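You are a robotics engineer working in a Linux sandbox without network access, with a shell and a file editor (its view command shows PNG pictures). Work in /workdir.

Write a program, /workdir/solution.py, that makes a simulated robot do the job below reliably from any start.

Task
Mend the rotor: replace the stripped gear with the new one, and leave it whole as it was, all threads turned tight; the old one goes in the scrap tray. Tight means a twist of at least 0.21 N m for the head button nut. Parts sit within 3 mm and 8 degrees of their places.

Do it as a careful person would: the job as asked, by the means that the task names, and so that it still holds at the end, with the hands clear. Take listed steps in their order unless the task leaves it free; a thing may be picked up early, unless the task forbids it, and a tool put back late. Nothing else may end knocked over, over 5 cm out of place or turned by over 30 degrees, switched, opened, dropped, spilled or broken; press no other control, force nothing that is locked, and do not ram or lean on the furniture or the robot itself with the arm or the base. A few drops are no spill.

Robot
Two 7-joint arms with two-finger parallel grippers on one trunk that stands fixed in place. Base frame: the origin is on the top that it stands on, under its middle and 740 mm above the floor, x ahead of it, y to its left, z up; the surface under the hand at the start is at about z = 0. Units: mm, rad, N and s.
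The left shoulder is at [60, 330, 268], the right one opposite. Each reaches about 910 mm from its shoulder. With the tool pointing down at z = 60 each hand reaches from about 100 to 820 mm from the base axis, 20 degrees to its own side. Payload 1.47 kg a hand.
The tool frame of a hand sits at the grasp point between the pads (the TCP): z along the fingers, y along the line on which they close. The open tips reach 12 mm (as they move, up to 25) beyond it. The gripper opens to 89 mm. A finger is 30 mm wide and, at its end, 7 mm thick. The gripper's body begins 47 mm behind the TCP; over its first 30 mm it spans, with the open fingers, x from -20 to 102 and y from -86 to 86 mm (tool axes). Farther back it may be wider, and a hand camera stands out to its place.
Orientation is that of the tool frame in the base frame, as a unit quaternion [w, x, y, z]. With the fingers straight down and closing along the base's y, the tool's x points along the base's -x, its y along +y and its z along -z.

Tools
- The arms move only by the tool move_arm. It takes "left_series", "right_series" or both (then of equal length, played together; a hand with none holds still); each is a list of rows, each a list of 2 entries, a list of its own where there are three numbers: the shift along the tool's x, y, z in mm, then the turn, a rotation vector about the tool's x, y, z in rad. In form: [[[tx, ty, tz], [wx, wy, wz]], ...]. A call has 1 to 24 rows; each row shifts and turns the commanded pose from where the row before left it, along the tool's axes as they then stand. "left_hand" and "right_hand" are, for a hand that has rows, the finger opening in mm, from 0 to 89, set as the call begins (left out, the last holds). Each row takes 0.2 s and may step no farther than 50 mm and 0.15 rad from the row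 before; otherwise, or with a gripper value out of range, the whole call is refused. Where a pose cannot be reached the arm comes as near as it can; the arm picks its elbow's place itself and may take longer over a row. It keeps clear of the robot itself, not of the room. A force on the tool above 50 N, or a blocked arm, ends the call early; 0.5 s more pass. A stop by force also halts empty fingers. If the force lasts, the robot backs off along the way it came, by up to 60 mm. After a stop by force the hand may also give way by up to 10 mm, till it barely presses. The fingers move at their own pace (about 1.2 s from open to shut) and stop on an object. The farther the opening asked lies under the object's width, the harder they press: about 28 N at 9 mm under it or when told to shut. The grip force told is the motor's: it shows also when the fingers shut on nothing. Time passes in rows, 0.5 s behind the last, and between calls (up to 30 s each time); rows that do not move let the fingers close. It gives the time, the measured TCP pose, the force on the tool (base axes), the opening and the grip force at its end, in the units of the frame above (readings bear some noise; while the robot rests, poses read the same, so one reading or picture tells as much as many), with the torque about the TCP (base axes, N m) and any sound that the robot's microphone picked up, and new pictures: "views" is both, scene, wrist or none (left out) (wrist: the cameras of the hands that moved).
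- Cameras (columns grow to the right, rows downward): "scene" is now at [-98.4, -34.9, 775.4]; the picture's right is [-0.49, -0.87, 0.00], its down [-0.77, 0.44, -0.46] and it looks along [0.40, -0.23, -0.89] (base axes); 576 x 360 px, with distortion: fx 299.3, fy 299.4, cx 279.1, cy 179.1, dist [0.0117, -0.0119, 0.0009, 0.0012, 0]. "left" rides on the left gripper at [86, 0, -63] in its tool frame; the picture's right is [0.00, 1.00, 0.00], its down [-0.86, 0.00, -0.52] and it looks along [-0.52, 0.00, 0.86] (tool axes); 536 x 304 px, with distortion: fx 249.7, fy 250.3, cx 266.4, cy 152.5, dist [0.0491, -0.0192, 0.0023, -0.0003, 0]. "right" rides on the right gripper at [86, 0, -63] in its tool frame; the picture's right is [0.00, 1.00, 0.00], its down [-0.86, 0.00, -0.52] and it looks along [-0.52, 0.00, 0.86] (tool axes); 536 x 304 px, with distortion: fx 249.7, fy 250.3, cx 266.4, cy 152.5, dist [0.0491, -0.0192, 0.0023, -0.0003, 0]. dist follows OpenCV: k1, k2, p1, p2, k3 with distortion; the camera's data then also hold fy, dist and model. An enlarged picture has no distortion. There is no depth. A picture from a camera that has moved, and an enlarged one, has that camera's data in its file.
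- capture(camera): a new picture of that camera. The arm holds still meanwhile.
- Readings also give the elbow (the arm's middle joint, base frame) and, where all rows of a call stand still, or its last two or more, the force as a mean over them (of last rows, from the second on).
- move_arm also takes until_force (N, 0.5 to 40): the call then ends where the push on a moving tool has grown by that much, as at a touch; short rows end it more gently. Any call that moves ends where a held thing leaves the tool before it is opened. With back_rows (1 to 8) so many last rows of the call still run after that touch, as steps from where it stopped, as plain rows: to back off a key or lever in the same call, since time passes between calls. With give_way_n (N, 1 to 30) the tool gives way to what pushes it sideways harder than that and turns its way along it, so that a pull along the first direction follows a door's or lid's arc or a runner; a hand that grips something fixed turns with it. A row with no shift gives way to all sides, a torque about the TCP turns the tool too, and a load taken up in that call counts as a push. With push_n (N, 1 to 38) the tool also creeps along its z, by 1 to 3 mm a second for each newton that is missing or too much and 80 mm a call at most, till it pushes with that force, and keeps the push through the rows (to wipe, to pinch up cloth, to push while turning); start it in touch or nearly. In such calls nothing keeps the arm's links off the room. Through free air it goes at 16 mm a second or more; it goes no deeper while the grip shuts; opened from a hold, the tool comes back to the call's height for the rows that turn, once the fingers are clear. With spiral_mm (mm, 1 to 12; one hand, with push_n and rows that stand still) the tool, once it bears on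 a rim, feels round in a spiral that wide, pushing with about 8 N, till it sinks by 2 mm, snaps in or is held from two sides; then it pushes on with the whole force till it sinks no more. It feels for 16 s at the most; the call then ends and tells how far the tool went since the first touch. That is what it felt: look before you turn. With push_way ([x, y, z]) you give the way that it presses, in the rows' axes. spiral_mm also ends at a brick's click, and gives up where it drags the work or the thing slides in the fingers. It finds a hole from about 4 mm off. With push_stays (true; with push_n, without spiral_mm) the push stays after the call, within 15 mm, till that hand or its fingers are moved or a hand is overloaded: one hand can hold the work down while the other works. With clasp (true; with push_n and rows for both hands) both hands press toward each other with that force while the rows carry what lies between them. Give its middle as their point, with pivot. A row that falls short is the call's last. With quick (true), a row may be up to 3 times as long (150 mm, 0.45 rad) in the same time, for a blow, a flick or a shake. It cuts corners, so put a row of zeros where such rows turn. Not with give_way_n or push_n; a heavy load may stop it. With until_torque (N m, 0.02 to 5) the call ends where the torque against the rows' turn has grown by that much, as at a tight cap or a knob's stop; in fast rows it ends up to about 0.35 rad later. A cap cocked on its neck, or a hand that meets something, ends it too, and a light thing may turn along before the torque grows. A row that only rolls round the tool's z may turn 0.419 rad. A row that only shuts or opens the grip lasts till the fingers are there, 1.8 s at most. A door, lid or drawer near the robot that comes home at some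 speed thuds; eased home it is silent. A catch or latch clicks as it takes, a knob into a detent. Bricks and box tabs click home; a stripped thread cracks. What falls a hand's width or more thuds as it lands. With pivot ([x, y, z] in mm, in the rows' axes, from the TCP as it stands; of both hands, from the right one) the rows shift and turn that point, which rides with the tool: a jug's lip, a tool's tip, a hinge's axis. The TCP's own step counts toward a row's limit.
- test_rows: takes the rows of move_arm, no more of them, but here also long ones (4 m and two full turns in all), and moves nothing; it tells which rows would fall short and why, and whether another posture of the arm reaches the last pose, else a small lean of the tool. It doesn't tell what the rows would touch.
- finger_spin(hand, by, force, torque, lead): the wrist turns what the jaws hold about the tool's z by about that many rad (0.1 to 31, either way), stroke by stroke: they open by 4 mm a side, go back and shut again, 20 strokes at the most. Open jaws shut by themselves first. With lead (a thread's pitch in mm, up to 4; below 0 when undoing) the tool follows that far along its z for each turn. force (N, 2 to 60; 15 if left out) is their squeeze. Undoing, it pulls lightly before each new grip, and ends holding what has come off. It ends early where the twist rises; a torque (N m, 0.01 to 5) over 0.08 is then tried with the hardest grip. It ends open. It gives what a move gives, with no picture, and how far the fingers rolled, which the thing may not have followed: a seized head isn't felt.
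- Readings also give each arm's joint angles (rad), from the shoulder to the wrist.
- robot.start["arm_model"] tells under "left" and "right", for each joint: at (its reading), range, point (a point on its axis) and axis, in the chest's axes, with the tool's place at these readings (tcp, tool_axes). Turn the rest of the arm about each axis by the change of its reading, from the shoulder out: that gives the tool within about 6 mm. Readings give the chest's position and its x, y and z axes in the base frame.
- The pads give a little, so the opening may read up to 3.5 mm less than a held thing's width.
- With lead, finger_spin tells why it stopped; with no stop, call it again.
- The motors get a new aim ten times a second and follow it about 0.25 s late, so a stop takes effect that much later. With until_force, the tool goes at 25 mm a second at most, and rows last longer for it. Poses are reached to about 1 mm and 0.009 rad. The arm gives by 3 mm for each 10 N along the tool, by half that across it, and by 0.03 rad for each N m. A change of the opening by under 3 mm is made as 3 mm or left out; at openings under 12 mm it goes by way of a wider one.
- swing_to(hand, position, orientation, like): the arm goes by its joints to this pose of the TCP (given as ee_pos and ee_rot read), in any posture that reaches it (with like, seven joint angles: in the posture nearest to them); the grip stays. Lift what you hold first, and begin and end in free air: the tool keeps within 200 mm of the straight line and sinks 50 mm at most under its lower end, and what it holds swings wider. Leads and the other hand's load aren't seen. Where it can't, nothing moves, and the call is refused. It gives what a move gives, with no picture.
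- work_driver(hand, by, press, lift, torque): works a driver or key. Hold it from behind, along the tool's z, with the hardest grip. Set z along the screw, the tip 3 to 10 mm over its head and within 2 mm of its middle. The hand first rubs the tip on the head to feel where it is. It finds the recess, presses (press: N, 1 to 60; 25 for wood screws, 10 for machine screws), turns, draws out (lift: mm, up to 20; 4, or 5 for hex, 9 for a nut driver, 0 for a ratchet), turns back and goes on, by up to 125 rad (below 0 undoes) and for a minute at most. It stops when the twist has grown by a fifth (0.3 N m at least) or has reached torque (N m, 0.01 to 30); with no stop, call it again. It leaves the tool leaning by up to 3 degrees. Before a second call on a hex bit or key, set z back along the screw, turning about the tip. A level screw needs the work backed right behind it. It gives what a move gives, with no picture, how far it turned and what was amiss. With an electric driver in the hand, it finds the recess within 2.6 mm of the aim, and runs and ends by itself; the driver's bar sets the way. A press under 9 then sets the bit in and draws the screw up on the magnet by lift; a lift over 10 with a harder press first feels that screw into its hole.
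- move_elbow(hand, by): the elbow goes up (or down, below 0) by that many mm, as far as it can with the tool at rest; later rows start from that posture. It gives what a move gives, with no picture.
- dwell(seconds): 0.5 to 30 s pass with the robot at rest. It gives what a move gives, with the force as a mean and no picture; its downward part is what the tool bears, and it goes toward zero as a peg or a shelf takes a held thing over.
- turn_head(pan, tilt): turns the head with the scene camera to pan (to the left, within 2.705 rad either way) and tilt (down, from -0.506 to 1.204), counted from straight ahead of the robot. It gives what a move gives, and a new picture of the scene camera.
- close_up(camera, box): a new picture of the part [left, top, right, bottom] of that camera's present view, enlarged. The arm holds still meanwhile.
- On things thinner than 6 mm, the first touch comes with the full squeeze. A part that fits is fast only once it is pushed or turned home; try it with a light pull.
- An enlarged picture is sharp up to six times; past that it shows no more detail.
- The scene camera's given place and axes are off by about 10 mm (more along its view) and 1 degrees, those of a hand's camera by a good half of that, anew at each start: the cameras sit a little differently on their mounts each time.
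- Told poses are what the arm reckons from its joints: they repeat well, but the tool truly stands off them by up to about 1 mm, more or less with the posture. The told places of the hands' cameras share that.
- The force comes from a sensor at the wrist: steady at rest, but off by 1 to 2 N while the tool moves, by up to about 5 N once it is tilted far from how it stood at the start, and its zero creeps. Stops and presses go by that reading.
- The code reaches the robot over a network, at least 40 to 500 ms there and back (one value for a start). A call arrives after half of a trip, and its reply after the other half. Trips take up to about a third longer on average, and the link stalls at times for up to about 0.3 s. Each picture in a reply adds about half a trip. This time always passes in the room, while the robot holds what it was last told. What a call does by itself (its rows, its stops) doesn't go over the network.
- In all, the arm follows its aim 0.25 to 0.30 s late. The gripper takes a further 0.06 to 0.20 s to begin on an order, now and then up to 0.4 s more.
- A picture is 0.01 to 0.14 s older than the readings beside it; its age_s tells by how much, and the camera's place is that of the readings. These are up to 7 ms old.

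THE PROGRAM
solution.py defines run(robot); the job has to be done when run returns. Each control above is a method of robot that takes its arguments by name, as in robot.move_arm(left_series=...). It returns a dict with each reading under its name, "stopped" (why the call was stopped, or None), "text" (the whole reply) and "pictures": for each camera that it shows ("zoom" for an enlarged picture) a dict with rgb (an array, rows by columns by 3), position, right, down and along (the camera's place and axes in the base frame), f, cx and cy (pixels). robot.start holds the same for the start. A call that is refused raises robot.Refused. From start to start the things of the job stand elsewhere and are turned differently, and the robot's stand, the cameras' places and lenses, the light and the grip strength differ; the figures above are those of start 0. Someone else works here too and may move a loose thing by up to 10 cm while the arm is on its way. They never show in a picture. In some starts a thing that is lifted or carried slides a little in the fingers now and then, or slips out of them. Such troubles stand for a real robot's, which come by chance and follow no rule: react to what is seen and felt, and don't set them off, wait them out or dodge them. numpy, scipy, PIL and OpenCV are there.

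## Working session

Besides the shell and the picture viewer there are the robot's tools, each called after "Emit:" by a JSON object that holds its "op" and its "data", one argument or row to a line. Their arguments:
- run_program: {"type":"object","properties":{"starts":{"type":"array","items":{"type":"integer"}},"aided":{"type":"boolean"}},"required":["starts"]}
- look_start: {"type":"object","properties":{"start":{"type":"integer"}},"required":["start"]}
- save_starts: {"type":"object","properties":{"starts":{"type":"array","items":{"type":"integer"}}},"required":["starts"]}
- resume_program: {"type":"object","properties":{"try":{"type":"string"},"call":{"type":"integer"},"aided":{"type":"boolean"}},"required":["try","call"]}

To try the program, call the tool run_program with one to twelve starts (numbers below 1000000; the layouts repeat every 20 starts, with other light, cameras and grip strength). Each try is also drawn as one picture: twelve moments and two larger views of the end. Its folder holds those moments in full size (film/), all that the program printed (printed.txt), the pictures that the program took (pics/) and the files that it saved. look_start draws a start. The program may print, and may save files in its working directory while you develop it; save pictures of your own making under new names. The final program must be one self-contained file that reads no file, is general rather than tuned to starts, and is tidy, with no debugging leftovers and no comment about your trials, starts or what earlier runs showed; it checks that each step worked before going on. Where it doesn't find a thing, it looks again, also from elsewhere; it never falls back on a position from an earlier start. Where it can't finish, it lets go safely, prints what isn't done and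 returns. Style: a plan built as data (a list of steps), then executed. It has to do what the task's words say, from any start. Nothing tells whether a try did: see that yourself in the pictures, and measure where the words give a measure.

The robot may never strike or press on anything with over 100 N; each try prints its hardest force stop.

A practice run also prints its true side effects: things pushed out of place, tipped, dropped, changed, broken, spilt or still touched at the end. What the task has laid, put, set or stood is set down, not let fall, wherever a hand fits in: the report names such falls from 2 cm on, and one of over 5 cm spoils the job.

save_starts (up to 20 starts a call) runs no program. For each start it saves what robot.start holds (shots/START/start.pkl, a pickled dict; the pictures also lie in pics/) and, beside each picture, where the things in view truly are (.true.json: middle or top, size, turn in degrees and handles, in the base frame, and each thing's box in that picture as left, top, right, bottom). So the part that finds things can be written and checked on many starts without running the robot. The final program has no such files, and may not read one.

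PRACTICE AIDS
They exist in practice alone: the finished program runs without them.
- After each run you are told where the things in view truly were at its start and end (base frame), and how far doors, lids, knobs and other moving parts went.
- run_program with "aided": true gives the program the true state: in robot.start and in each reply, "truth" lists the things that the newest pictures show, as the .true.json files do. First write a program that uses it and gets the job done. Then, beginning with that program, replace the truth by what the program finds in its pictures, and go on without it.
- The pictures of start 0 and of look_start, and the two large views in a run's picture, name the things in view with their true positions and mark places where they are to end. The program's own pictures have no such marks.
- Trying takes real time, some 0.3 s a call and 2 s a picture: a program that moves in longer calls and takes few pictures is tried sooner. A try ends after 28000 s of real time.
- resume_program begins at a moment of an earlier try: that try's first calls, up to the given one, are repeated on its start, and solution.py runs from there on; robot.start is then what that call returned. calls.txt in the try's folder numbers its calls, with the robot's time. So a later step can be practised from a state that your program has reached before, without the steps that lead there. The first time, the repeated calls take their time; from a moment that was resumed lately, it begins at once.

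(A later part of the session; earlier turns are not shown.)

```bash
cd /workdir && cat src/c_vision.py src/d_search.py
```

```text
# ---------------------------------------------------------------- pictures

def ramp(value, low, high):
    return np.clip((value - low) / (high - low), 0, 1)


SHADES = {
    "red": lambda r, g, b: ramp((r - g) / (r + 12), 0.3, 0.56),
    "teal": lambda r, g, b: ramp((np.minimum(g, 2 * g - b) - r) / (g + 12), 0.15, 0.45),
    "blue": lambda r, g, b: ramp((b - np.maximum(r, g)) / (b + 12), 0.1, 0.32),
    "brass": lambda r, g, b: ramp((g - b) / (g + 12), 0.3, 0.54),
    "tan": lambda r, g, b: ramp((g - b) / (g + 12), 0.12, 0.4) * (1 - SHADES["red"](r, g, b)),
    "grey": lambda r, g, b: 1 - ramp((np.maximum(r, g) - b) / (g + 12), 0.12, 0.32),
    "dark": lambda r, g, b: np.clip(np.log(100 / (g + 1)) / 0.47, -0.3, 2.0),
    "black": lambda r, g, b: 1 - ramp(r, 45, 85),
    "white": lambda r, g, b: np.clip(np.log((np.minimum(g, b) + 1) / 100) / 0.47, -0.8, 1.3),
}
ALIKE = {"white": ["white", "plain", "steel"], "brass": ["brass", "tan"], "tan": ["brass", "tan"]}


class Lens:
    """What is learnt about the hand camera: its colour cast and how it sits on its mount."""

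    def __init__(self):
        self.gains = np.ones(3)
        self.mount = np.zeros(6)

    def balance(self, rgb):
        """Scale the colours so that the grey board reads 100 in each."""
        rows, columns = rgb.shape[:2]
        pixels = cv2.blur(rgb, (3, 3))[rows // 5:rows * 2 // 3, columns // 6:-columns // 6].reshape(-1, 3) + 1.0
        warmth = np.log(pixels[:, 0] / pixels[:, 2])
        grey = np.median(pixels[np.abs(warmth) < np.percentile(np.abs(warmth), 50)], axis=0)
        self.gains = 100 / grey


def told_pose(data):
    axes = np.array([data["right"], data["down"], data["along"]]).T
    return frame(data["position"], Rotation.from_matrix(axes).as_rotvec())


class Picture:
    def __init__(self, data, tool, gap, lens):
        self.lens, self.tool, self.gap = lens, tool, gap
        self.load = []  # the solids of a held part, which hide what lies behind them
        self.rgb = cv2.GaussianBlur(data["rgb"].astype(np.float32), (0, 0), 0.6)
        self.focal, self.centre = data["f"], np.array([data["cx"], data["cy"]]) - 0.5
        self.size = np.array(self.rgb.shape[1::-1])
        self.told = told_pose(data)
        self.shades = {}

    def camera(self, mount=None):
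        mount = self.lens.mount if mount is None else mount
        axes, pose = self.tool[:3, :3], self.told.copy()
        pose[:3, 3] += axes @ mount[:3]
        pose[:3, :3] = frame(turn=axes @ mount[3:])[:3, :3] @ pose[:3, :3]
        return pose

    def project(self, points, mount=None):
        local = carry(inverse(self.camera(mount)), points)
        return self.centre + self.focal * local[..., :2] / np.maximum(local[..., 2:], 1.0)

    def shows(self, pixels, border=2):
        return ((pixels > border) & (pixels < self.size - 1 - border)).all(-1)

    def colours(self):
        return self.rgb * self.lens.gains

    def shade(self, colour):
        if colour not in self.shades:
            self.shades[colour] = SHADES[colour](*self.colours().transpose(2, 0, 1))
        return self.shades[colour]

    def read(self, image, pixels):
        return map_coordinates(image, [pixels[..., 1], pixels[..., 0]], order=1, mode="nearest")

    def first_met(self, pixels, scene):
        """For each pixel, the number of the nearest solid in a list of (solid, pose); -1 for none."""
        camera = self.camera()
        rays = np.c_[(pixels - self.centre) / self.focal, np.ones(len(pixels))] @ camera[:3, :3].T
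        nearest, met = np.full(len(pixels), np.inf), np.full(len(pixels), -1)
        for number, (solid, pose) in enumerate(scene):
            corners = self.project(carry(pose, solid.points))
            near = np.flatnonzero(((pixels >= corners.min(0)) & (pixels <= corners.max(0))).all(1))
            depth = solid.depth(carry(inverse(pose), camera[:3, 3]), rays[near] @ pose[:3, :3])
            closer = depth < nearest[near]
            nearest[near[closer]], met[near[closer]] = depth[closer], number
        return met

    def hand(self):
        spare = 1.5 if self.lens.mount.any() else 6.0
        return [(solid, self.tool) for solid in fingers(self.gap, spare)] + self.load


def placed(things):
    return [(solid, pose) for name, pose in things.items() for solid in SHAPES[name]]


# ---------------------------------------------------------------- matching shapes to pictures

def outline(picture, solids, pose, others):
    """Points on the visible colour borders of a shape: own place, outward normal in the picture, colour."""
    scene = [(solid, pose) for solid in solids] + others + picture.hand()
    colours = np.array([solid.colour for solid, _ in scene] + ["none"])
    points, normals, owners = [], [], []
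    for number, solid in enumerate(solids):
        if solid.colour not in SHADES and solid.colour not in ("hole", "steel"):
            continue
        pixels = picture.project(carry(pose, solid.points))
        ring = ConvexHull(pixels).vertices
        ring = np.append(ring, ring[0])
        sides = np.diff(pixels[ring], axis=0)
        lengths = np.linalg.norm(sides, axis=1)
        run = np.append(0, np.cumsum(lengths))
        steps = np.linspace(0, run[-1], int(np.clip(run[-1] / 4, 12, 120)), endpoint=False) + 0.5
        side = np.searchsorted(run, steps).clip(1, len(sides)) - 1
        points.append(np.stack([np.interp(steps, run, axis) for axis in solid.points[ring].T], 1))
        normals.append(sides[side][:, ::-1] * (1, -1) / lengths[side, None])
        owners.append(np.full(len(steps), number))
    points, normals, owners = np.concatenate(points), np.concatenate(normals), np.concatenate(owners)
    pixels = picture.project(carry(pose, points))
    probes = np.concatenate([pixels + k * normals for k in (-0.4, 0.4, -2, 2)])
    met = picture.first_met(probes, scene).reshape(4, -1)
    inner, outer = colours[met[2]], colours[met[3]]
    own = np.isin(inner, list(SHADES))
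    keep = (picture.shows(pixels, 4) & (met[0] == owners) & (inner == colours[owners]) & (inner != outer)
            & (outer == colours[met[1]]) & (outer != "hand")
            & (own | np.isin(outer, list(SHADES)) & (met[3] < len(solids))))
    return points[keep], np.where(own[:, None], normals, -normals)[keep], np.where(own, inner, outer)[keep]


def find_borders(picture, pixels, normals, colours, reach):
    """How far along its normal each colour really ends, in pixels; nan where no border is seen."""
    steps = np.arange(-reach - 3.0, reach + 3.1, 0.5)
    track = pixels[:, None] + steps[:, None] * normals[:, None]
    profile = np.zeros(track.shape[:2])
    for colour in set(colours):
        profile[colours == colour] = picture.read(picture.shade(colour), track[colours == colour])
    weights = np.array([[1, 2, 3, 3, 2, 0, -2, -3, -3, -2, -1]]) / 11.0
    drop = cv2.filter2D(profile, -1, weights)[:, 5:-5]
    steps, rows = steps[5:-5], np.arange(len(drop))
    best = (drop - 0.25 * np.abs(steps) / reach)[:, 1:-1].argmax(1) + 1
    before, peak, after = (drop[rows, best + k] for k in (-1, 0, 1))
    fine = np.clip(0.5 * (after - before) / np.maximum(2 * peak - before - after, 1e-6), -1, 1)
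    return np.where(peak > 0.3, steps[best] + 0.5 * fine, np.nan)


def nudged(pose, change):
    return pose @ frame(change[:3], change[3:6])


def fit(solids, guess, pictures, slack, others=(), reach=6.0, calibrate=False):
    """Fit a shape's pose to the colour borders in pictures.

    slack is how far each of the pose's six numbers may plausibly be off, in its own axes. With
    calibrate, the camera's mount is fitted too. Gives the pose and the share of borders that agree.
    """
    lens = pictures[0].lens
    slack = np.append(slack, np.array([6, 6, 6, 0.015, 0.015, 0.015]) * calibrate)
    free, state = np.flatnonzero(slack), np.append(np.zeros(6), lens.mount)
    agree = 0.0
    for share in (1, 1, 0.6, 0.4, 0.2, 0.1, 0.1):
        pose, rates, misses = nudged(guess, state), [], []
        for picture in pictures:
            points, normals, colours = outline(picture, solids, pose, list(others))
            if len(points) < 8:
                continue
            per_mm = picture.focal / distance(picture.told, pose)
            window = max(3, int(share * reach * per_mm))
            pixels = picture.project(carry(pose, points))
            misses.append(np.stack([find_borders(picture, pixels, normals, colours, window),
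                                    np.full(len(points), max(window / 4, 0.4 * per_mm)),
                                    np.full(len(points), max(1.5, 0.8 * per_mm))], 1))
            tries = [state + 1e-3 * slack * (np.arange(12) == k) for k in free]
            rates.append(np.stack([((picture.project(carry(nudged(guess, s), points), s[6:]) - pixels)
                                    * normals).sum(1) * 1e3 for s in tries], 1))
        if not misses:
            return guess, 0.0
        (miss, scale, limit), rate = np.concatenate(misses).T, np.concatenate(rates)
        seen, step = ~np.isnan(miss), np.zeros(len(free))
        miss = np.where(seen, miss, 0)
        for _ in range(4):
            weight = seen / (1 + ((miss - rate @ step) / scale) ** 2) / (3 * scale) ** 2
            step = np.linalg.solve(rate.T * weight @ rate + np.eye(len(free)),
                                   rate.T * weight @ miss - state[free] / slack[free])
        state[free] += step * slack[free]
        lens.mount = state[6:].copy()
        agree = np.mean(seen & (np.abs(miss - rate @ step) < limit))
    return nudged(guess, state), agree


def support(solids, pose, pictures, others):
    """How many more of a shape's pixels show its colours than not; those of a small black hole count fivefold."""
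    total = 0.0
    for picture in pictures:
        pixels = np.argwhere(np.ones(picture.size))
        met = picture.first_met(pixels, [(solid, pose) for solid in solids] + others + picture.hand())
        for number, solid in enumerate(solids):
            if solid.colour in SHADES:
                shade = picture.read(picture.shade(solid.colour), pixels[met == number]).clip(0, 1)
                total += (2 * shade - 1).sum() * (5 if solid.colour == "black" else 1)
    return total


def pin_turned(pose, pictures, arc=np.pi):
    """The swashplate's pose, turned by arc at most to where its steel pin is seen; None if it is not seen."""
    turns, across = np.arange(-arc, arc, 0.005), np.linspace(-3.9, 3.9, 27)
    x, y = np.meshgrid(across, np.arange(27, 45, 1.5))
    cos, sin = np.cos(turns)[:, None, None], np.sin(turns)[:, None, None]
    points = carry(pose, np.stack([cos * x - sin * y, sin * x + cos * y, 5.5 + 0 * cos * x], -1))
    weights = np.interp(np.abs(across[1:] + across[:-1]) / 2, (1.9, 2.7), (1, -1))
    score = np.zeros(len(turns))
    for picture in pictures:
        pixels = picture.project(points)
        middle = pixels[:, :, 13].reshape(-1, 2)
        visible = picture.shows(middle) & (picture.first_met(middle, picture.hand()) < 0)
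        light = picture.read(np.log(picture.rgb[..., 1] + 10), pixels) * visible.reshape(len(turns), -1, 1)
        streaks = np.sqrt(np.abs(np.median(np.diff(light), axis=1))) * weights
        score += np.minimum(streaks[:, :13].sum(1), streaks[:, 13:].sum(1)) + streaks.sum(1) / 2
    score = np.convolve(score, np.hanning(9) / 4, "same")
    return turned(pose, turns[score.argmax()]) if score.max() > 1.4 else None


# ---------------------------------------------------------------- the table from above

CELL = 2.0
CORNER = np.array([-60.0, -700.0])
GRID = np.stack(np.meshgrid(*[low + CELL * np.arange(n) for low, n in zip(CORNER, (360, 600))], indexing="ij"), -1)


def cells(points):
    index = np.rint((points[..., :2] - CORNER) / CELL).astype(int)
    return index[..., 0].clip(0, GRID.shape[0] - 1), index[..., 1].clip(0, GRID.shape[1] - 1)


def paint(image, spots, value):
    """Fill the convex hull of spots, given as (column, row)."""
    hull = cv2.convexHull(np.rint(spots * 16).clip(-1e6, 1e6).astype(np.int32))
    return cv2.fillConvexPoly(image, hull, value, shift=4)


def from_above(pictures, image_of, z, hidden, grid=GRID):
    """An image laid onto the level z; 0 where the hand or a hidden solid is in the way."""
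    total, count = np.zeros((2, *grid.shape[:2]), np.float32)
    for picture in pictures:
        covered = np.zeros(picture.rgb.shape[:2], np.float32)
        for solid, pose in hidden + picture.hand():
            paint(covered, picture.project(carry(pose, solid.points)), 1)
        pixels = picture.project(np.dstack([grid, np.full(grid.shape[:2], z)]))
        seen = picture.shows(pixels) & (picture.read(cv2.dilate(covered, np.ones((5, 5))), pixels) == 0)
        total += seen * picture.read(image_of(picture), pixels)
        count += seen
    return total / np.maximum(count, 1)


def templates(solids, period):
    """A shape seen from above: for each yaw, a filter for each colour that favours it inside and not beside."""
    half = int(max(np.hypot(*solid.points[:, :2].T).max() for solid in solids) / CELL) + 7
    for yaw in np.arange(0, period or 0.01, min(0.17, 6 / half)):
        plan = np.zeros((2 * half + 1,) * 2, np.uint8)
        for number, solid in enumerate(solids):
            paint(plan, carry(upright(0, 0, 0, yaw), solid.points)[:, 1::-1] / CELL + half, number + 1)
        colours, filters = np.array(["none"] + [solid.colour for solid in solids])[plan], {}
        for colour in set(colours.flat) & set(SHADES):
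            inside = (colours == colour).astype(np.float32)
            beside = cv2.dilate(inside, cv2.getStructuringElement(cv2.MORPH_ELLIPSE, (11, 11))) - inside
            filters[colour] = (inside / inside.sum() - beside / beside.sum()) * np.sqrt(inside.sum())
        total = sum(kernel.clip(0).sum() for kernel in filters.values())
        yield yaw, {colour: kernel / total for colour, kernel in filters.items()}


def likely_places(solids, period, levels, pictures, known, near=None):
    """The few upright poses at which a shape's colours match the pictures best, with their scores.

    Known solids of a like colour are left out of account. near is a point and a distance to keep within.
    """
    solids = sorted(solids, key=lambda solid: solid.points[:, 2].max())
    tops = {solid.colour: solid.points[:, 2].max() - 1 for solid in solids[::-1] if solid.colour in SHADES}
    filters, grid, allowed = list(templates(solids, period)), GRID, True
    if near:
        point, span = near
        rows, columns = cells(point + (span + 90) * np.array([[-1], [1]]))
        grid = GRID[rows[0]:rows[1] + 1, columns[0]:columns[1] + 1]
        allowed = np.linalg.norm(grid - point[:2], axis=-1) < span
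    found = []
    for level in levels:
        views = {}
        for colour, top in tops.items():
            hidden = [(solid, pose) for solid, pose in known if solid.colour in ALIKE.get(colour, [colour])]
            views[colour] = from_above(pictures, lambda picture: picture.shade(colour), level + top, hidden, grid)
        for yaw, kernels in filters:
            score = allowed * sum(cv2.filter2D(views[colour], -1, kernel, borderType=cv2.BORDER_CONSTANT)
                                  for colour, kernel in kernels.items())
            for _ in range(3):
                row, column = np.unravel_index(score.argmax(), score.shape)
                found.append((score[row, column], upright(*grid[row, column], level, yaw)))
                score[max(row - 10, 0):row + 11, max(column - 10, 0):column + 11] = 0
    places = []
    for score, pose in sorted(found, key=lambda entry: -entry[0]):
        if score > 0.28 and all(distance(pose, other) > 20 or abs(yaw_between(pose, other, period)) > 2
                                for _, other in places):
            places.append((score, pose))
    return places[:3]


def fit_leaning(solids, guess, pictures, others):
    for _ in range(3):
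        guess, agree = fit(solids, guess, pictures, (4, 4, 5, 0.15, 0.15, 0.1), others, reach=8)
    return guess, agree


def best_of(solids, places, pictures, others, may_lean=False):
    """The best fitting of some likely places, or None where none fits."""
    fits = [(score, *fit(solids, guess, pictures, (10, 10, 3, 0, 0, 0.2), others, reach=10)) for score, guess in places]
    if may_lean and all(agree < 0.55 for _, _, agree in fits):
        for score, guess, _ in sorted(fits, key=lambda found: -found[0] - found[2])[:2]:
            pose, agree = fit_leaning(solids, guess, pictures, others)
            fits.append((score, pose, agree - 0.1))
    fits = [(score + agree, pose) for score, pose, agree in fits if agree > 0.42]
    return max(fits, key=lambda found: found[0], default=(0, None))[1]


def clutter_in(pictures, board, things):
    """Where on the board something coloured stands that is none of the known things."""
    def tint(picture):
        warmth = np.log((picture.rgb[..., 0] + 5) / (picture.rgb[..., 2] + 5))
        usual = (cv2.medianBlur(np.uint8(np.clip(128 + 200 * warmth, 0, 255)), 41) - 128.0) / 200
        return np.abs(warmth - usual).astype(np.float32)

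    return (from_above(pictures, tint, BOARD_TOP, placed(things)) > 0.2) & (board_margin(board) > 12)


def board_margin(board):
    """For each cell, how far inside the board's edge it lies."""
    local = carry(inverse(board), np.dstack([GRID, 0 * GRID[..., 0]]))[..., :2]
    return (SHAPES["board"][0].points[:, :2].max(0) - np.abs(local)).min(-1)


# ---------------------------------------------------------------- room for the hand

def hand_points(gap):
    """Points on the underside of the fingers, the gripper and its camera, in the tool frame."""
    tip, pad = tip_reach(gap), gap / 2
    points = [(x, side * (pad + out), z) for x in np.linspace(-15, 15, 5) for side in (-1, 1)
              for out, z in ((0, tip), (7, tip), (13, tip - 15), (20, tip - 28), (27, tip - 40), (43, -47))]
    for xs, ys, zs in (((-24, 24), 45, (-47, -110, -170)), ((62, 108), 24, (-47, -95)), ((-56, -32), 25, (-82,)),
                       ((-35, 35), 35, (-240,))):
        points += [(x, y, z) for x in np.linspace(*xs, 5) for y in np.linspace(-ys, ys, 7) for z in zs]
    return np.array(points)


def foot_points(name):
    """Points that cover a thing's underside, in its own frame."""
    plan = np.zeros((101, 101), np.uint8)
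    for solid in SHAPES[name]:
        paint(plan, solid.points[:, 1::-1] / CELL + 50, 1)
    chosen = plan - cv2.erode(plan, np.ones((3, 3)))
    chosen[::2, ::2], chosen[1::2, 1::2] = 0, 0
    chosen[::4, ::4] |= plan[::4, ::4]
    return np.c_[(np.argwhere(chosen) - 50) * CELL, np.full(chosen.sum(), 2.0)]


def leaflet_height(board, x):
    """How high the plane of the leaflet, which leans back behind the board, is at x."""
    far_edge = carry(board, SHAPES["board"][0].points)[:, 0].max()
    return (x - far_edge - 8) / 0.45


class Room:
    """How far points are, sideways, from anything that reaches up to them; below 0 inside it."""

    LEVELS = np.array([3, 9.2, 20, 24, 28, 32, 36, 44, 55, 70, 85, 100, 120, 150, 180, 220])

    def __init__(self, scene, board, clutter):
        heights = leaflet_height(board, GRID[..., 0]).clip(0, 270)
        heights[board_margin(board) > 0] = BOARD_TOP
        heights[clutter] = BOARD_TOP + 13
        for foot in ((60, -330), (0, 0), (60, 330)):  # the robot's own
            heights[np.linalg.norm(GRID - foot, axis=-1) < 65] = 270
        for solid, pose in scene:
            points = carry(pose, solid.points)
            cover = paint(np.zeros(heights.shape), (points[:, :2] - CORNER)[:, ::-1] / CELL, points[:, 2].max())
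            heights = np.maximum(heights, cover)
        self.gaps = CELL * np.stack([distance_transform_edt(heights < level) - distance_transform_edt(heights >= level)
                                     for level in self.LEVELS])

    def around(self, points):
        level = (np.searchsorted(self.LEVELS, points[..., 2] - 1, "right") - 1).clip(0)
        return self.gaps[(level, *cells(points))].min(-1)
```

```bash
cd /workdir && cat src/e_arm.py src/f1_bench.py
```

```text
# ---------------------------------------------------------------- the arm

CRUISE = 240.0
SHOULDER_HEIGHT = 268.0
REACH = 688.0  # from the shoulder to the back of the hand
ELBOW_ROOM = 220.0  # to be kept from a shoulder
STILL = np.zeros(6)


class Trouble(Exception):
    """Something kept a step from being done."""


class OutOfReach(Trouble):
    """The arm did not get all the way."""


def rows_along(path):
    """The shift and the turn from each pose of a path to the next."""
    moves = [inverse(a) @ b for a, b in zip(path, path[1:])]
    return np.array([np.append(move[:3, 3], turn_of(move)) for move in moves])


class Arm:
    def __init__(self, robot, side):
        self.robot, self.side = robot, side
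        self.shoulder = np.array([60.0, 330.0 if side == "left" else -330.0])
        self.note(robot.start)
        self.aim = self.pose

    def note(self, reply):
        w, x, y, z = reply[self.side + "_ee_rot"]
        self.pose = frame(reply[self.side + "_ee_pos"], Rotation.from_quat([x, y, z, w]).as_rotvec())
        self.twist = reply[self.side + "_moment"][2]
        self.gap = reply[self.side + "_finger_gap"]
        self.squeezing = reply[self.side + "_grasp_force"] > 6
        self.elbow, self.joints = np.array(reply[self.side + "_elbow"]), np.array(reply[self.side + "_joint angles"])
        self.stopped = reply.get("stopped")

    def bearing(self, point):
        return np.arctan2(*(point[1::-1] - self.shoulder[::-1]))

    def easy_heading(self, point):
        """The heading at which the wrist is in the middle of its range."""
        return self.bearing(point) + np.pi

    def wrist(self, tool):
        return wrap(heading_of(tool) - self.easy_heading(tool[:3, 3]))

    def within_reach(self, tool):
        """The nearest pose at that height with the arm neither stretched nor crowded by a shoulder or the trunk."""
        camera, body, back, other = (100, 0, -70), (0, 0, -150), (0, 0, -250), self.shoulder * (1, -1)
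        height = carry(tool, back)[2] - SHOULDER_HEIGHT
        shortest, longest = np.interp(height, (60, 210), (205, 170)), np.sqrt(REACH ** 2 - height ** 2)
        for point, centre, least, most in ((back, other, ELBOW_ROOM, np.inf), (camera, other, 165, np.inf),
                                           (body, (0, 0), 120, np.inf), (back, self.shoulder, shortest, longest)):
            out = np.append(carry(tool, point)[:2] - centre, 0)
            span = np.linalg.norm(out)
            tool = frame(out / span * (np.clip(span, least, most) - span)) @ tool
        return tool

    def strain(self, tool):
        """How far a pose lies outside of what the arm is sure to reach."""
        outward = (upright(0, 0, 0, -self.bearing(tool[:3, 3])) @ tool)[0, 2]  # would straighten the wrist
        return (distance(tool, self.within_reach(tool))
                + 300 * (max(abs(self.wrist(tool)) - 2.3, 0) + max(outward - 0.5, 0)))

    def manages(self, *goals):
        """Ask the robot whether it could go through these poses."""
        path = [self.aim]
        for goal in goals:
            way = self.line(path[-1], goal, 45)
            path += [way[len(way) // 3], way[2 * len(way) // 3], goal]
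        reply = self.robot.test_rows(**{self.side + "_series": rows_along(path).reshape(-1, 2, 3).tolist()})
        return "fall short" not in reply["text"]

    def play(self, rows, gap=None, **options):
        """Run rows of a shift and a turn each; true if they ran to their end."""
        if gap is not None:
            options[self.side + "_hand"] = float(gap)
        for first in range(0, len(rows), 24):
            batch = np.array(rows[first:first + 24], float)
            self.note(self.robot.move_arm(**{self.side + "_series": batch.reshape(-1, 2, 3).tolist()}, **options))
            for row in batch:
                self.aim = nudged(self.aim, row)
            if self.stopped:
                break
        off = inverse(self.pose) @ self.aim
        if self.stopped or "give_way_n" in options or "push_n" in options:
            self.aim = self.pose
        else:
            self.aim = self.pose @ frame(off[:3, 3].clip(-0.8, 0.8), turn_of(off).clip(-0.006, 0.006))
        return not self.stopped

    def line(self, start, goal, step):
        """Poses along a straight line, turning the way that the wrist can."""
        spin = self.wrist(goal) - self.wrist(start) + self.bearing(goal[:3, 3]) - self.bearing(start[:3, 3])
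        lean = turn_of(inverse(start) @ frame(turn=-spin * UP) @ goal)
        count = int(np.ceil(max(distance(start, goal) / step, (abs(spin) + np.linalg.norm(lean)) / 0.14, 1)))
        path = []
        for share in np.linspace(0, 1, count + 1):
            path.append(frame(turn=share * spin * UP) @ start @ frame(turn=share * lean))
            path[-1][:3, 3] = start[:3, 3] + share * (goal[:3, 3] - start[:3, 3])
        return path

    def go(self, goal, step=45.0, by_way_of=(), **options):
        path = [self.aim]
        for pose in [*by_way_of, goal]:
            path += self.line(path[-1], pose, step)[1:]
        return self.play(rows_along(path), **options)

    def move(self, goal, step=45.0, by_way_of=(), gap=None):
        """Move through free air."""
        arrived = self.go(goal, step, by_way_of, gap=gap)
        if arrived and distance(self.pose, goal) > 1.2:
            arrived = self.go(goal, step)
        if not arrived:
            raise Trouble(self.stopped)
        if distance(self.pose, goal) > 6:
            raise OutOfReach("a place is out of reach")

    def above(self, tool):
        return self.within_reach(at_height(tool, max(tool[2, 3], CRUISE)))

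    def rise(self, step=45.0):
        if self.pose[2, 3] < CRUISE - 10:
            self.move(self.above(self.aim), step)

    def lift_elbow(self):
        """Bring the elbow over the arm's line, from where long moves do not wind up the shoulder."""
        if abs(np.sin(self.bearing(self.elbow) - self.bearing(carry(self.pose, (0, 0, -250))))
               * np.linalg.norm(self.elbow[:2] - self.shoulder)) > 40:
            self.note(self.robot.move_elbow(hand=self.side, by=200))

    def wound_up(self):
        return np.abs(self.joints[[2, 4]]).max() > 1.7

    def travel(self, goal, gap=None):
        """Go over everything on the table to the goal."""
        self.rise()
        self.lift_elbow()
        if goal[2, 3] < CRUISE - 10:
            self.move(self.above(goal), gap=gap)
        self.move(goal, gap=gap)

    def feel(self, goal, force):
        """Go slowly toward the goal; true if something was touched on the way."""
        return not self.go(goal, until_force=force)

    def land(self, goal, beyond, force):
        """Go down, softly past the pose at which a touch is expected and by beyond at most; true if it came."""
        softly = [raised(goal, height) for height in range(4, -5, -1) if goal[2, 3] + height < self.aim[2, 3]]
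        return not self.go(raised(goal, -beyond), by_way_of=softly, until_force=force)

    def grip(self, gap):
        self.play([STILL], gap)

    def grip_fixed(self, gap):
        """Close on something that cannot move, letting the hand centre itself on it."""
        self.play([STILL] * 8, gap, give_way_n=2)

    def roll(self, angle, advance=0.0, **options):
        count = int(np.ceil(abs(angle) / 0.4))
        return self.play([(0, 0, advance / count, 0, 0, angle / count)] * count, **options)

    def press(self, rows, force, **options):
        """Run rows while pushing straight down."""
        self.play(rows, push_n=force, push_way=(-self.aim[2, :3]).tolist(), **options)

    def unwind(self, goal):
        """Rise, and swing to a high pose in a plain posture."""
        self.go(self.within_reach(at_height(self.aim, max(self.aim[2, 3], 400))))
        x, y, z, w = Rotation.from_matrix(goal[:3, :3]).as_quat().tolist()
        posture = [float(self.bearing(goal[:3, 3])), -0.5, 0.2, 2.3, 0.1, 1.2, float(-self.wrist(goal))]
        self.note(self.robot.swing_to(hand=self.side, position=goal[:3, 3].tolist(), orientation=[w, x, y, z],
                                      like=posture))
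        self.aim = self.pose


class Eye:
    """The camera on an arm."""

    def __init__(self, arm, load):
        self.arm, self.load, self.lens = arm, load, Lens()
        data = arm.robot.start["pictures"][arm.side]
        self.mount = inverse(arm.pose) @ told_pose(data)
        self.focal, self.centre = data["f"], np.array([data["cx"], data["cy"]])
        self.size = np.array(data["rgb"].shape[1::-1], float)

    def viewpoint(self, point, heading, span, elevation):
        """The tool pose from which the camera looks at a point from span away."""
        tool = pointing_down(heading, np.arcsin(self.mount[2, 2]) - elevation)
        camera = tool @ self.mount
        tool[:3, 3] = point - span * camera[:3, 2] - camera[:3, 3]
        return self.arm.within_reach(tool)

    def take(self, points):
        """A picture enlarged as far as it still shows all the points."""
        local = carry(inverse(self.arm.pose @ self.mount), points)
        pixels = (self.centre + self.focal * local[:, :2] / np.maximum(local[:, 2:], 1)).clip(0, self.size)
        half = self.size / 2 * np.clip((np.ptp(pixels, axis=0) / self.size).max(), 0.25, 1)
        middle = ((pixels.min(0) + pixels.max(0)) / 2).clip(half, self.size - half)
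        reply = self.arm.robot.close_up(camera=self.arm.side, box=np.append(middle - half, middle + half).tolist())
        picture = Picture(reply["pictures"]["zoom"], self.arm.pose, self.arm.gap, self.lens)
        picture.load = self.load()
        return picture

    def take_shape(self, solids, pose, spare):
        points = carry(pose, corners(solids))
        return self.take(np.concatenate([points + spare * np.array(way) for way in
                                         ((1, 0, 0), (-1, 0, 0), (0, 1, 0), (0, -1, 0))]))


# ---------------------------------------------------------------- what is where

# Points of the table to look at from high up, each with the elevation of the view.
LOOKOUTS = [(215, -130, 1.4), (130, 40, 1.1), (300, 120, 1.4), (300, -420, 1.4), (130, -300, 1.1), (320, -130, 1.2)]
FLOORS = np.arange(1, 50, 8)  # the levels at which a loose part is looked for
STACK = ["old gear", "collar", "bridge", "swashplate", "driver", "hub", "nut"]


class Bench:
    """Where the things are, and the looks that find this out."""

    def __init__(self, robot):
        self.arm = Arm(robot, "right")
        self.eye = Eye(self.arm, self.load)
        self.stand = self.board = self.clutter = None
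        self.stack = {name: frame(SEATS[name] * UP) for name in STACK}  # poses in the stand's frame
        self.loose = {}
        self.missing = {}  # where the parts that are being looked for were last known to be
        self.shifts = cycle((0, 60, -60))  # so that a search is not repeated from the very same places
        self.held = self.hold = None  # the part in the fingers and its pose in the tool frame

    def seat(self, name):
        return raised(self.stand, SEATS.get(name, 0))

    def carried(self):
        return self.arm.pose @ self.hold

    def rotor(self):
        return SHAPES["stand"] + [solid.moved(pose) for solid, pose in placed(self.stack)]

    def things(self, *without):
        things = {"stand": self.stand, **{name: self.stand @ pose for name, pose in self.stack.items()}, **self.loose}
        return {name: pose for name, pose in things.items() if name not in without}

    def load(self):
        return placed({self.held: self.carried()} if self.held else {})

    def in_view(self, *without):
        return placed(self.things(*without))

    def lookout(self, x, y, elevation):
        return self.eye.viewpoint(np.array([x, y, BOARD_TOP]), np.pi, 480, elevation)

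    def look_from(self, viewpoint):
        """Go to a viewpoint, or as near to it as the arm gets while it keeps clear of the leaflet."""
        if self.board is not None:
            x, _, z = carry(viewpoint, hand_points(self.arm.gap)).T
            depth = max((leaflet_height(self.board, x) - z).max() + 15, 0)
            viewpoint = frame((-0.37 * depth, 0, 0.17 * depth)) @ viewpoint
        with suppress(OutOfReach):
            if self.arm.wound_up():
                self.arm.rise()
                self.arm.unwind(self.lookout(*LOOKOUTS[0]))
            self.arm.travel(viewpoint)

    def overviews(self, near=()):
        """Pictures of the table from one place after another: first of the surroundings of some poses, then of all."""
        for pose, turn in product(near, (-0.7, 0.7)):
            x, y = pose[:2, 3]
            self.look_at(np.array([x, y, BOARD_TOP]), turn, 400, 1.22)
            yield [self.eye.take([(x + dx, y + dy, BOARD_TOP) for dx in (-140, 140) for dy in (-140, 140)])]
        for x, y, elevation in np.add(LOOKOUTS, (0, next(self.shifts), 0)):
            self.look_from(self.lookout(x, y, elevation))
            yield [self.eye.take([(x + dx, y + side * dy, BOARD_TOP) for dx in (-130, 230) for dy in (-80, 420)])
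                   for side in (-1, 1)]

    def look_at(self, point, turn, span, elevation):
        self.look_from(self.eye.viewpoint(point, self.arm.easy_heading(point) + turn, span, elevation))

    def rotor_views(self, stand, angles):
        """A picture of the whole rotor for each pair of a turn round it and an elevation."""
        pictures = []
        for turn, elevation in angles:
            self.look_at(stand[:3, 3] + 90 * UP, turn, 265, elevation)
            pictures.append(self.eye.take_shape(self.rotor() + SHAPES["stand"], stand, 8))
        return pictures

    def find_rotor(self, calibrate=False):
        """Find the stand's pose, and give the overview in which it was found."""
        marker = next(name for name in ("hub", "bridge", "stand") if name in [*self.stack, "stand"])
        lift, solids, fine = SEATS.get(marker, 0), self.rotor(), (2, 2, 0.7, 0, 0, 0.03)
        for overview in self.overviews():
            if calibrate:
                self.eye.lens.balance(np.hstack([picture.rgb for picture in overview]))
            places = likely_places(SHAPES[marker], PERIODS[marker], [BOARD_TOP + lift], overview, [])
            places = [(score, turned(raised(pose, -lift), turn)) for score, pose in places for turn in (0, np.pi)]
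            rough = best_of(solids, places, overview, [])
            if rough is None:
                continue
            rough = at_height(rough, BOARD_TOP)
            views = self.rotor_views(rough, ((-1.5, 1.03), (-0.5, 0.7), (0.2, 1.3), (1.5, 1.03)))
            rough, _ = fit(solids, rough, views, (10, 10, 0.7, 0, 0, 0.2), reach=14, calibrate=calibrate)
            fits = [fit(solids, turned(at_height(rough, BOARD_TOP), turn), views, fine, reach=3) for turn in (0, np.pi)]
            pose, agree = max(fits, key=lambda found: found[1])
            if agree > 0.45:
                pose, _ = fit(solids, at_height(pose, BOARD_TOP), views + overview, fine, reach=3, calibrate=calibrate)
                self.stand = pose
                return overview
        raise Trouble("the rotor is nowhere to be seen")

    def rotor_in_place(self):
        """Check from where the hand is that the rotor has not been moved."""
        solids = self.rotor()
        picture = self.eye.take_shape(solids, self.stand, 8)
        pose, agree = fit(solids, self.stand, [picture], (3, 3, 0.5, 0, 0, 0.03), self.in_view("stand", *self.stack))
        return agree > 0.35 and distance(pose, self.stand) < 5

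    def spot(self, name, pictures, levels=(BOARD_TOP,), near=None):
        """A thing's rough pose in the pictures, turned as like the remembered one as it can be; or None."""
        places = likely_places(SHAPES[name], PERIODS[name], levels, pictures, self.in_view(name), near)
        if name.endswith("side"):
            places += [(score, turned(pose, k * np.pi / 4)) for score, pose in places[:1] for k in range(1, 8)]
        known = self.loose.get(name, self.missing.get(name))
        if near and known is not None and lean_of(known) > 0.1:
            places.append((0.5, known))
        pose = best_of(SHAPES[name], places, pictures, self.in_view(name, "tray") if near else [], may_lean=True)
        return pose if pose is None or known is None else turned_like(pose, known, PERIODS[name])

    def search_for(self, name):
        for pictures in self.overviews([self.loose[name]] if name in self.loose else []):
            pose = self.spot(name, pictures)
            if pose is not None:
                self.loose[name] = pose
                return
        raise Trouble(f"the {name} is nowhere to be seen")

    def look_round(self):
        """Note which loose things have been moved."""
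        unseen = set(self.loose)
        for pictures in self.overviews():
            for name in sorted(unseen):
                pose = self.spot(name, pictures)
                if pose is not None:
                    unseen.remove(name)
                    if distance(pose, self.loose[name]) > 8:
                        self.loose[name] = pose
            if not unseen:
                return

    def floor_under(self, pose):
        """The height of what a thing at this place would stand on."""
        if "tray" in self.loose and np.abs(carry(inverse(self.loose["tray"]), pose[:3, 3]))[:2].max() < 66:
            return self.loose["tray"][2, 3] + TRAY_FLOOR
        return BOARD_TOP * (board_margin(self.board)[cells(pose[:3, 3])] > 0)

    def settled(self, name, pose, pictures):
        """The exact pose of a thing that may lie flat or lean; None if it does not fit."""
        solids, others, turn = SHAPES[name], self.in_view(name, "tray"), 0.1 * (PERIODS[name] > 0)
        pose, agree = fit_leaning(solids, pose, pictures, others)
        floor = BOARD_TOP if name == "tray" else self.floor_under(pose)
        flat = upright(*pose[:2, 3], floor, yaw_of(pose))
        flat, flat_agree = fit(solids, flat, pictures, (2, 2, 0.7, 0, 0, turn), others, reach=4)
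        if flat_agree > min(agree - 0.2, 0.5):
            pose, agree = at_height(flat, floor), flat_agree
        if agree < 0.42:
            return None
        return pin_turned(pose, pictures) if name == "swashplate" else pose

    def close_views(self, name, pose, turns, elevation=1.22):
        pictures = []
        for turn in turns:
            self.look_at(pose[:3, 3], turn, 325, elevation)
            pictures.append(self.eye.take_shape(SHAPES[name], pose, 30))
        return pictures

    def make_out(self, lies, rough, pictures):
        """Which of its ways to lie a part shows in close pictures, and its pose; None if none fits."""
        found = []
        for lie in lies:
            guess = self.spot(lie, pictures, FLOORS, (rough[:3, 3], 50))
            for turn in () if guess is None else (0, np.pi) if lie.endswith("side") else (0,):
                pose = self.settled(lie, turned(guess, turn), pictures)
                if pose is not None:
                    found.append((support(SHAPES[lie], pose, pictures, self.in_view("tray")), lie, pose))
        return max(found, key=lambda entry: entry[0])[1:] if found else None

    def identify(self, name):
        """Look for a part that may have fallen, and note it under the name of the way it lies."""
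        lies = [name, *LIES.get(name, [])]
        last = {lie: self.loose.pop(lie) for lie in lies if lie in self.loose}
        self.missing.update(last)
        for overview, shape in ((overview, lie) for overview in self.overviews(last.values()) for lie in lies):
            rough = self.spot(shape, overview)
            found = rough is not None and self.make_out(lies, rough, self.close_views(name, rough, (-1.5, 0, 1.5), 1.05))
            if found:
                self.loose.update([found])
                return
        raise Trouble(f"the {name} is nowhere to be seen")

    def locate(self, name):
        """Bring a loose thing's pose up to date, looking at it from two sides."""
        for turns in ((-0.9, 0.9), (-0.9, 0.9), (-1.6, 0.1), (-0.1, 1.6)):
            known = self.loose[name]
            pictures = self.close_views(name, known, turns)
            pose = self.spot(name, pictures, FLOORS, (known[:3, 3], 70))
            if pose is None:
                self.search_for(name)
                continue
            exact = self.settled(name, pose, pictures) if distance(pose, known) < 25 else None
            self.loose[name] = pose if exact is None else exact
            if exact is not None:
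                return
        raise Trouble(f"the {name} cannot be made out")

    def still_there(self, name):
        picture = self.eye.take_shape(SHAPES[name], self.loose[name], 8)
        pose, agree = fit(SHAPES[name], self.loose[name], [picture], (3, 3, 1, 0, 0, 0.05), self.in_view(name, "tray"))
        return agree > 0.3 and distance(pose, self.loose[name]) < 5

    def find_on_mast(self, name):
        """Look for a part on the mast and note how it sits; true if it is there."""
        self.stack.pop(name, None)
        pictures = self.rotor_views(self.stand, ((-1.0, 1.1), (1.0, 1.1)))
        levels = self.stand[2, 3] + np.arange(SEATS[name], MAST_TOP + 6, 4)
        solids, others = SHAPES[name], self.in_view(name)
        places = likely_places(solids, PERIODS[name], levels, pictures, others, (self.stand[:3, 3], 6))
        guesses = [turned_like(pose, self.stand, PERIODS[name]) for _, pose in places] + [self.seat(name)]
        guesses = [upright(*self.stand[:2, 3], guess[2, 3], yaw_of(guess)) for guess in guesses]
        slack = (0.7, 0.7, 3, 0, 0, 0.1 * (PERIODS[name] > 0))
        fits = [fit(solids, guess, pictures, slack, others) for guess in guesses]
        pose, agree = max(fits, key=lambda found: found[1])
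        if agree < 0.24:
            return False
        rise = pose[2, 3] - self.seat(name)[2, 3]
        pose = at_height(pose, self.seat(name)[2, 3] + rise * (rise > (0 if name == "nut" else 3)))
        if name == "swashplate":
            pose = next(found for found in (pin_turned(pose, pictures, 0.6), pose) if found is not None)
        self.loose.pop(name, None)
        self.stack[name] = upright(0, 0, pose[2, 3] - self.stand[2, 3], yaw_between(self.stand, pose))
        return True

    def on_its_seat(self, name, pose):
        period = 2 * np.pi if name == "swashplate" else PERIODS[name]
        return abs(pose[2, 3] - self.seat(name)[2, 3]) < 4 and abs(yaw_between(pose, self.stand, period)) < 0.12

    def sits_right(self, name):
        """Check from where the hand is that a part is on its seat."""
        pictures = [self.eye.take_shape(SHAPES[name], self.seat(name), 10)]
        slack = (0.4, 0.4, 3, 0, 0, 0.1 * (PERIODS[name] > 0))
        pose, agree = fit(SHAPES[name], self.seat(name), pictures, slack, self.in_view(name))
        if name == "swashplate":
            pose = pin_turned(pose, pictures, 0.6)
        return pose is not None and agree > 0.3 and self.on_its_seat(name, pose)
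```

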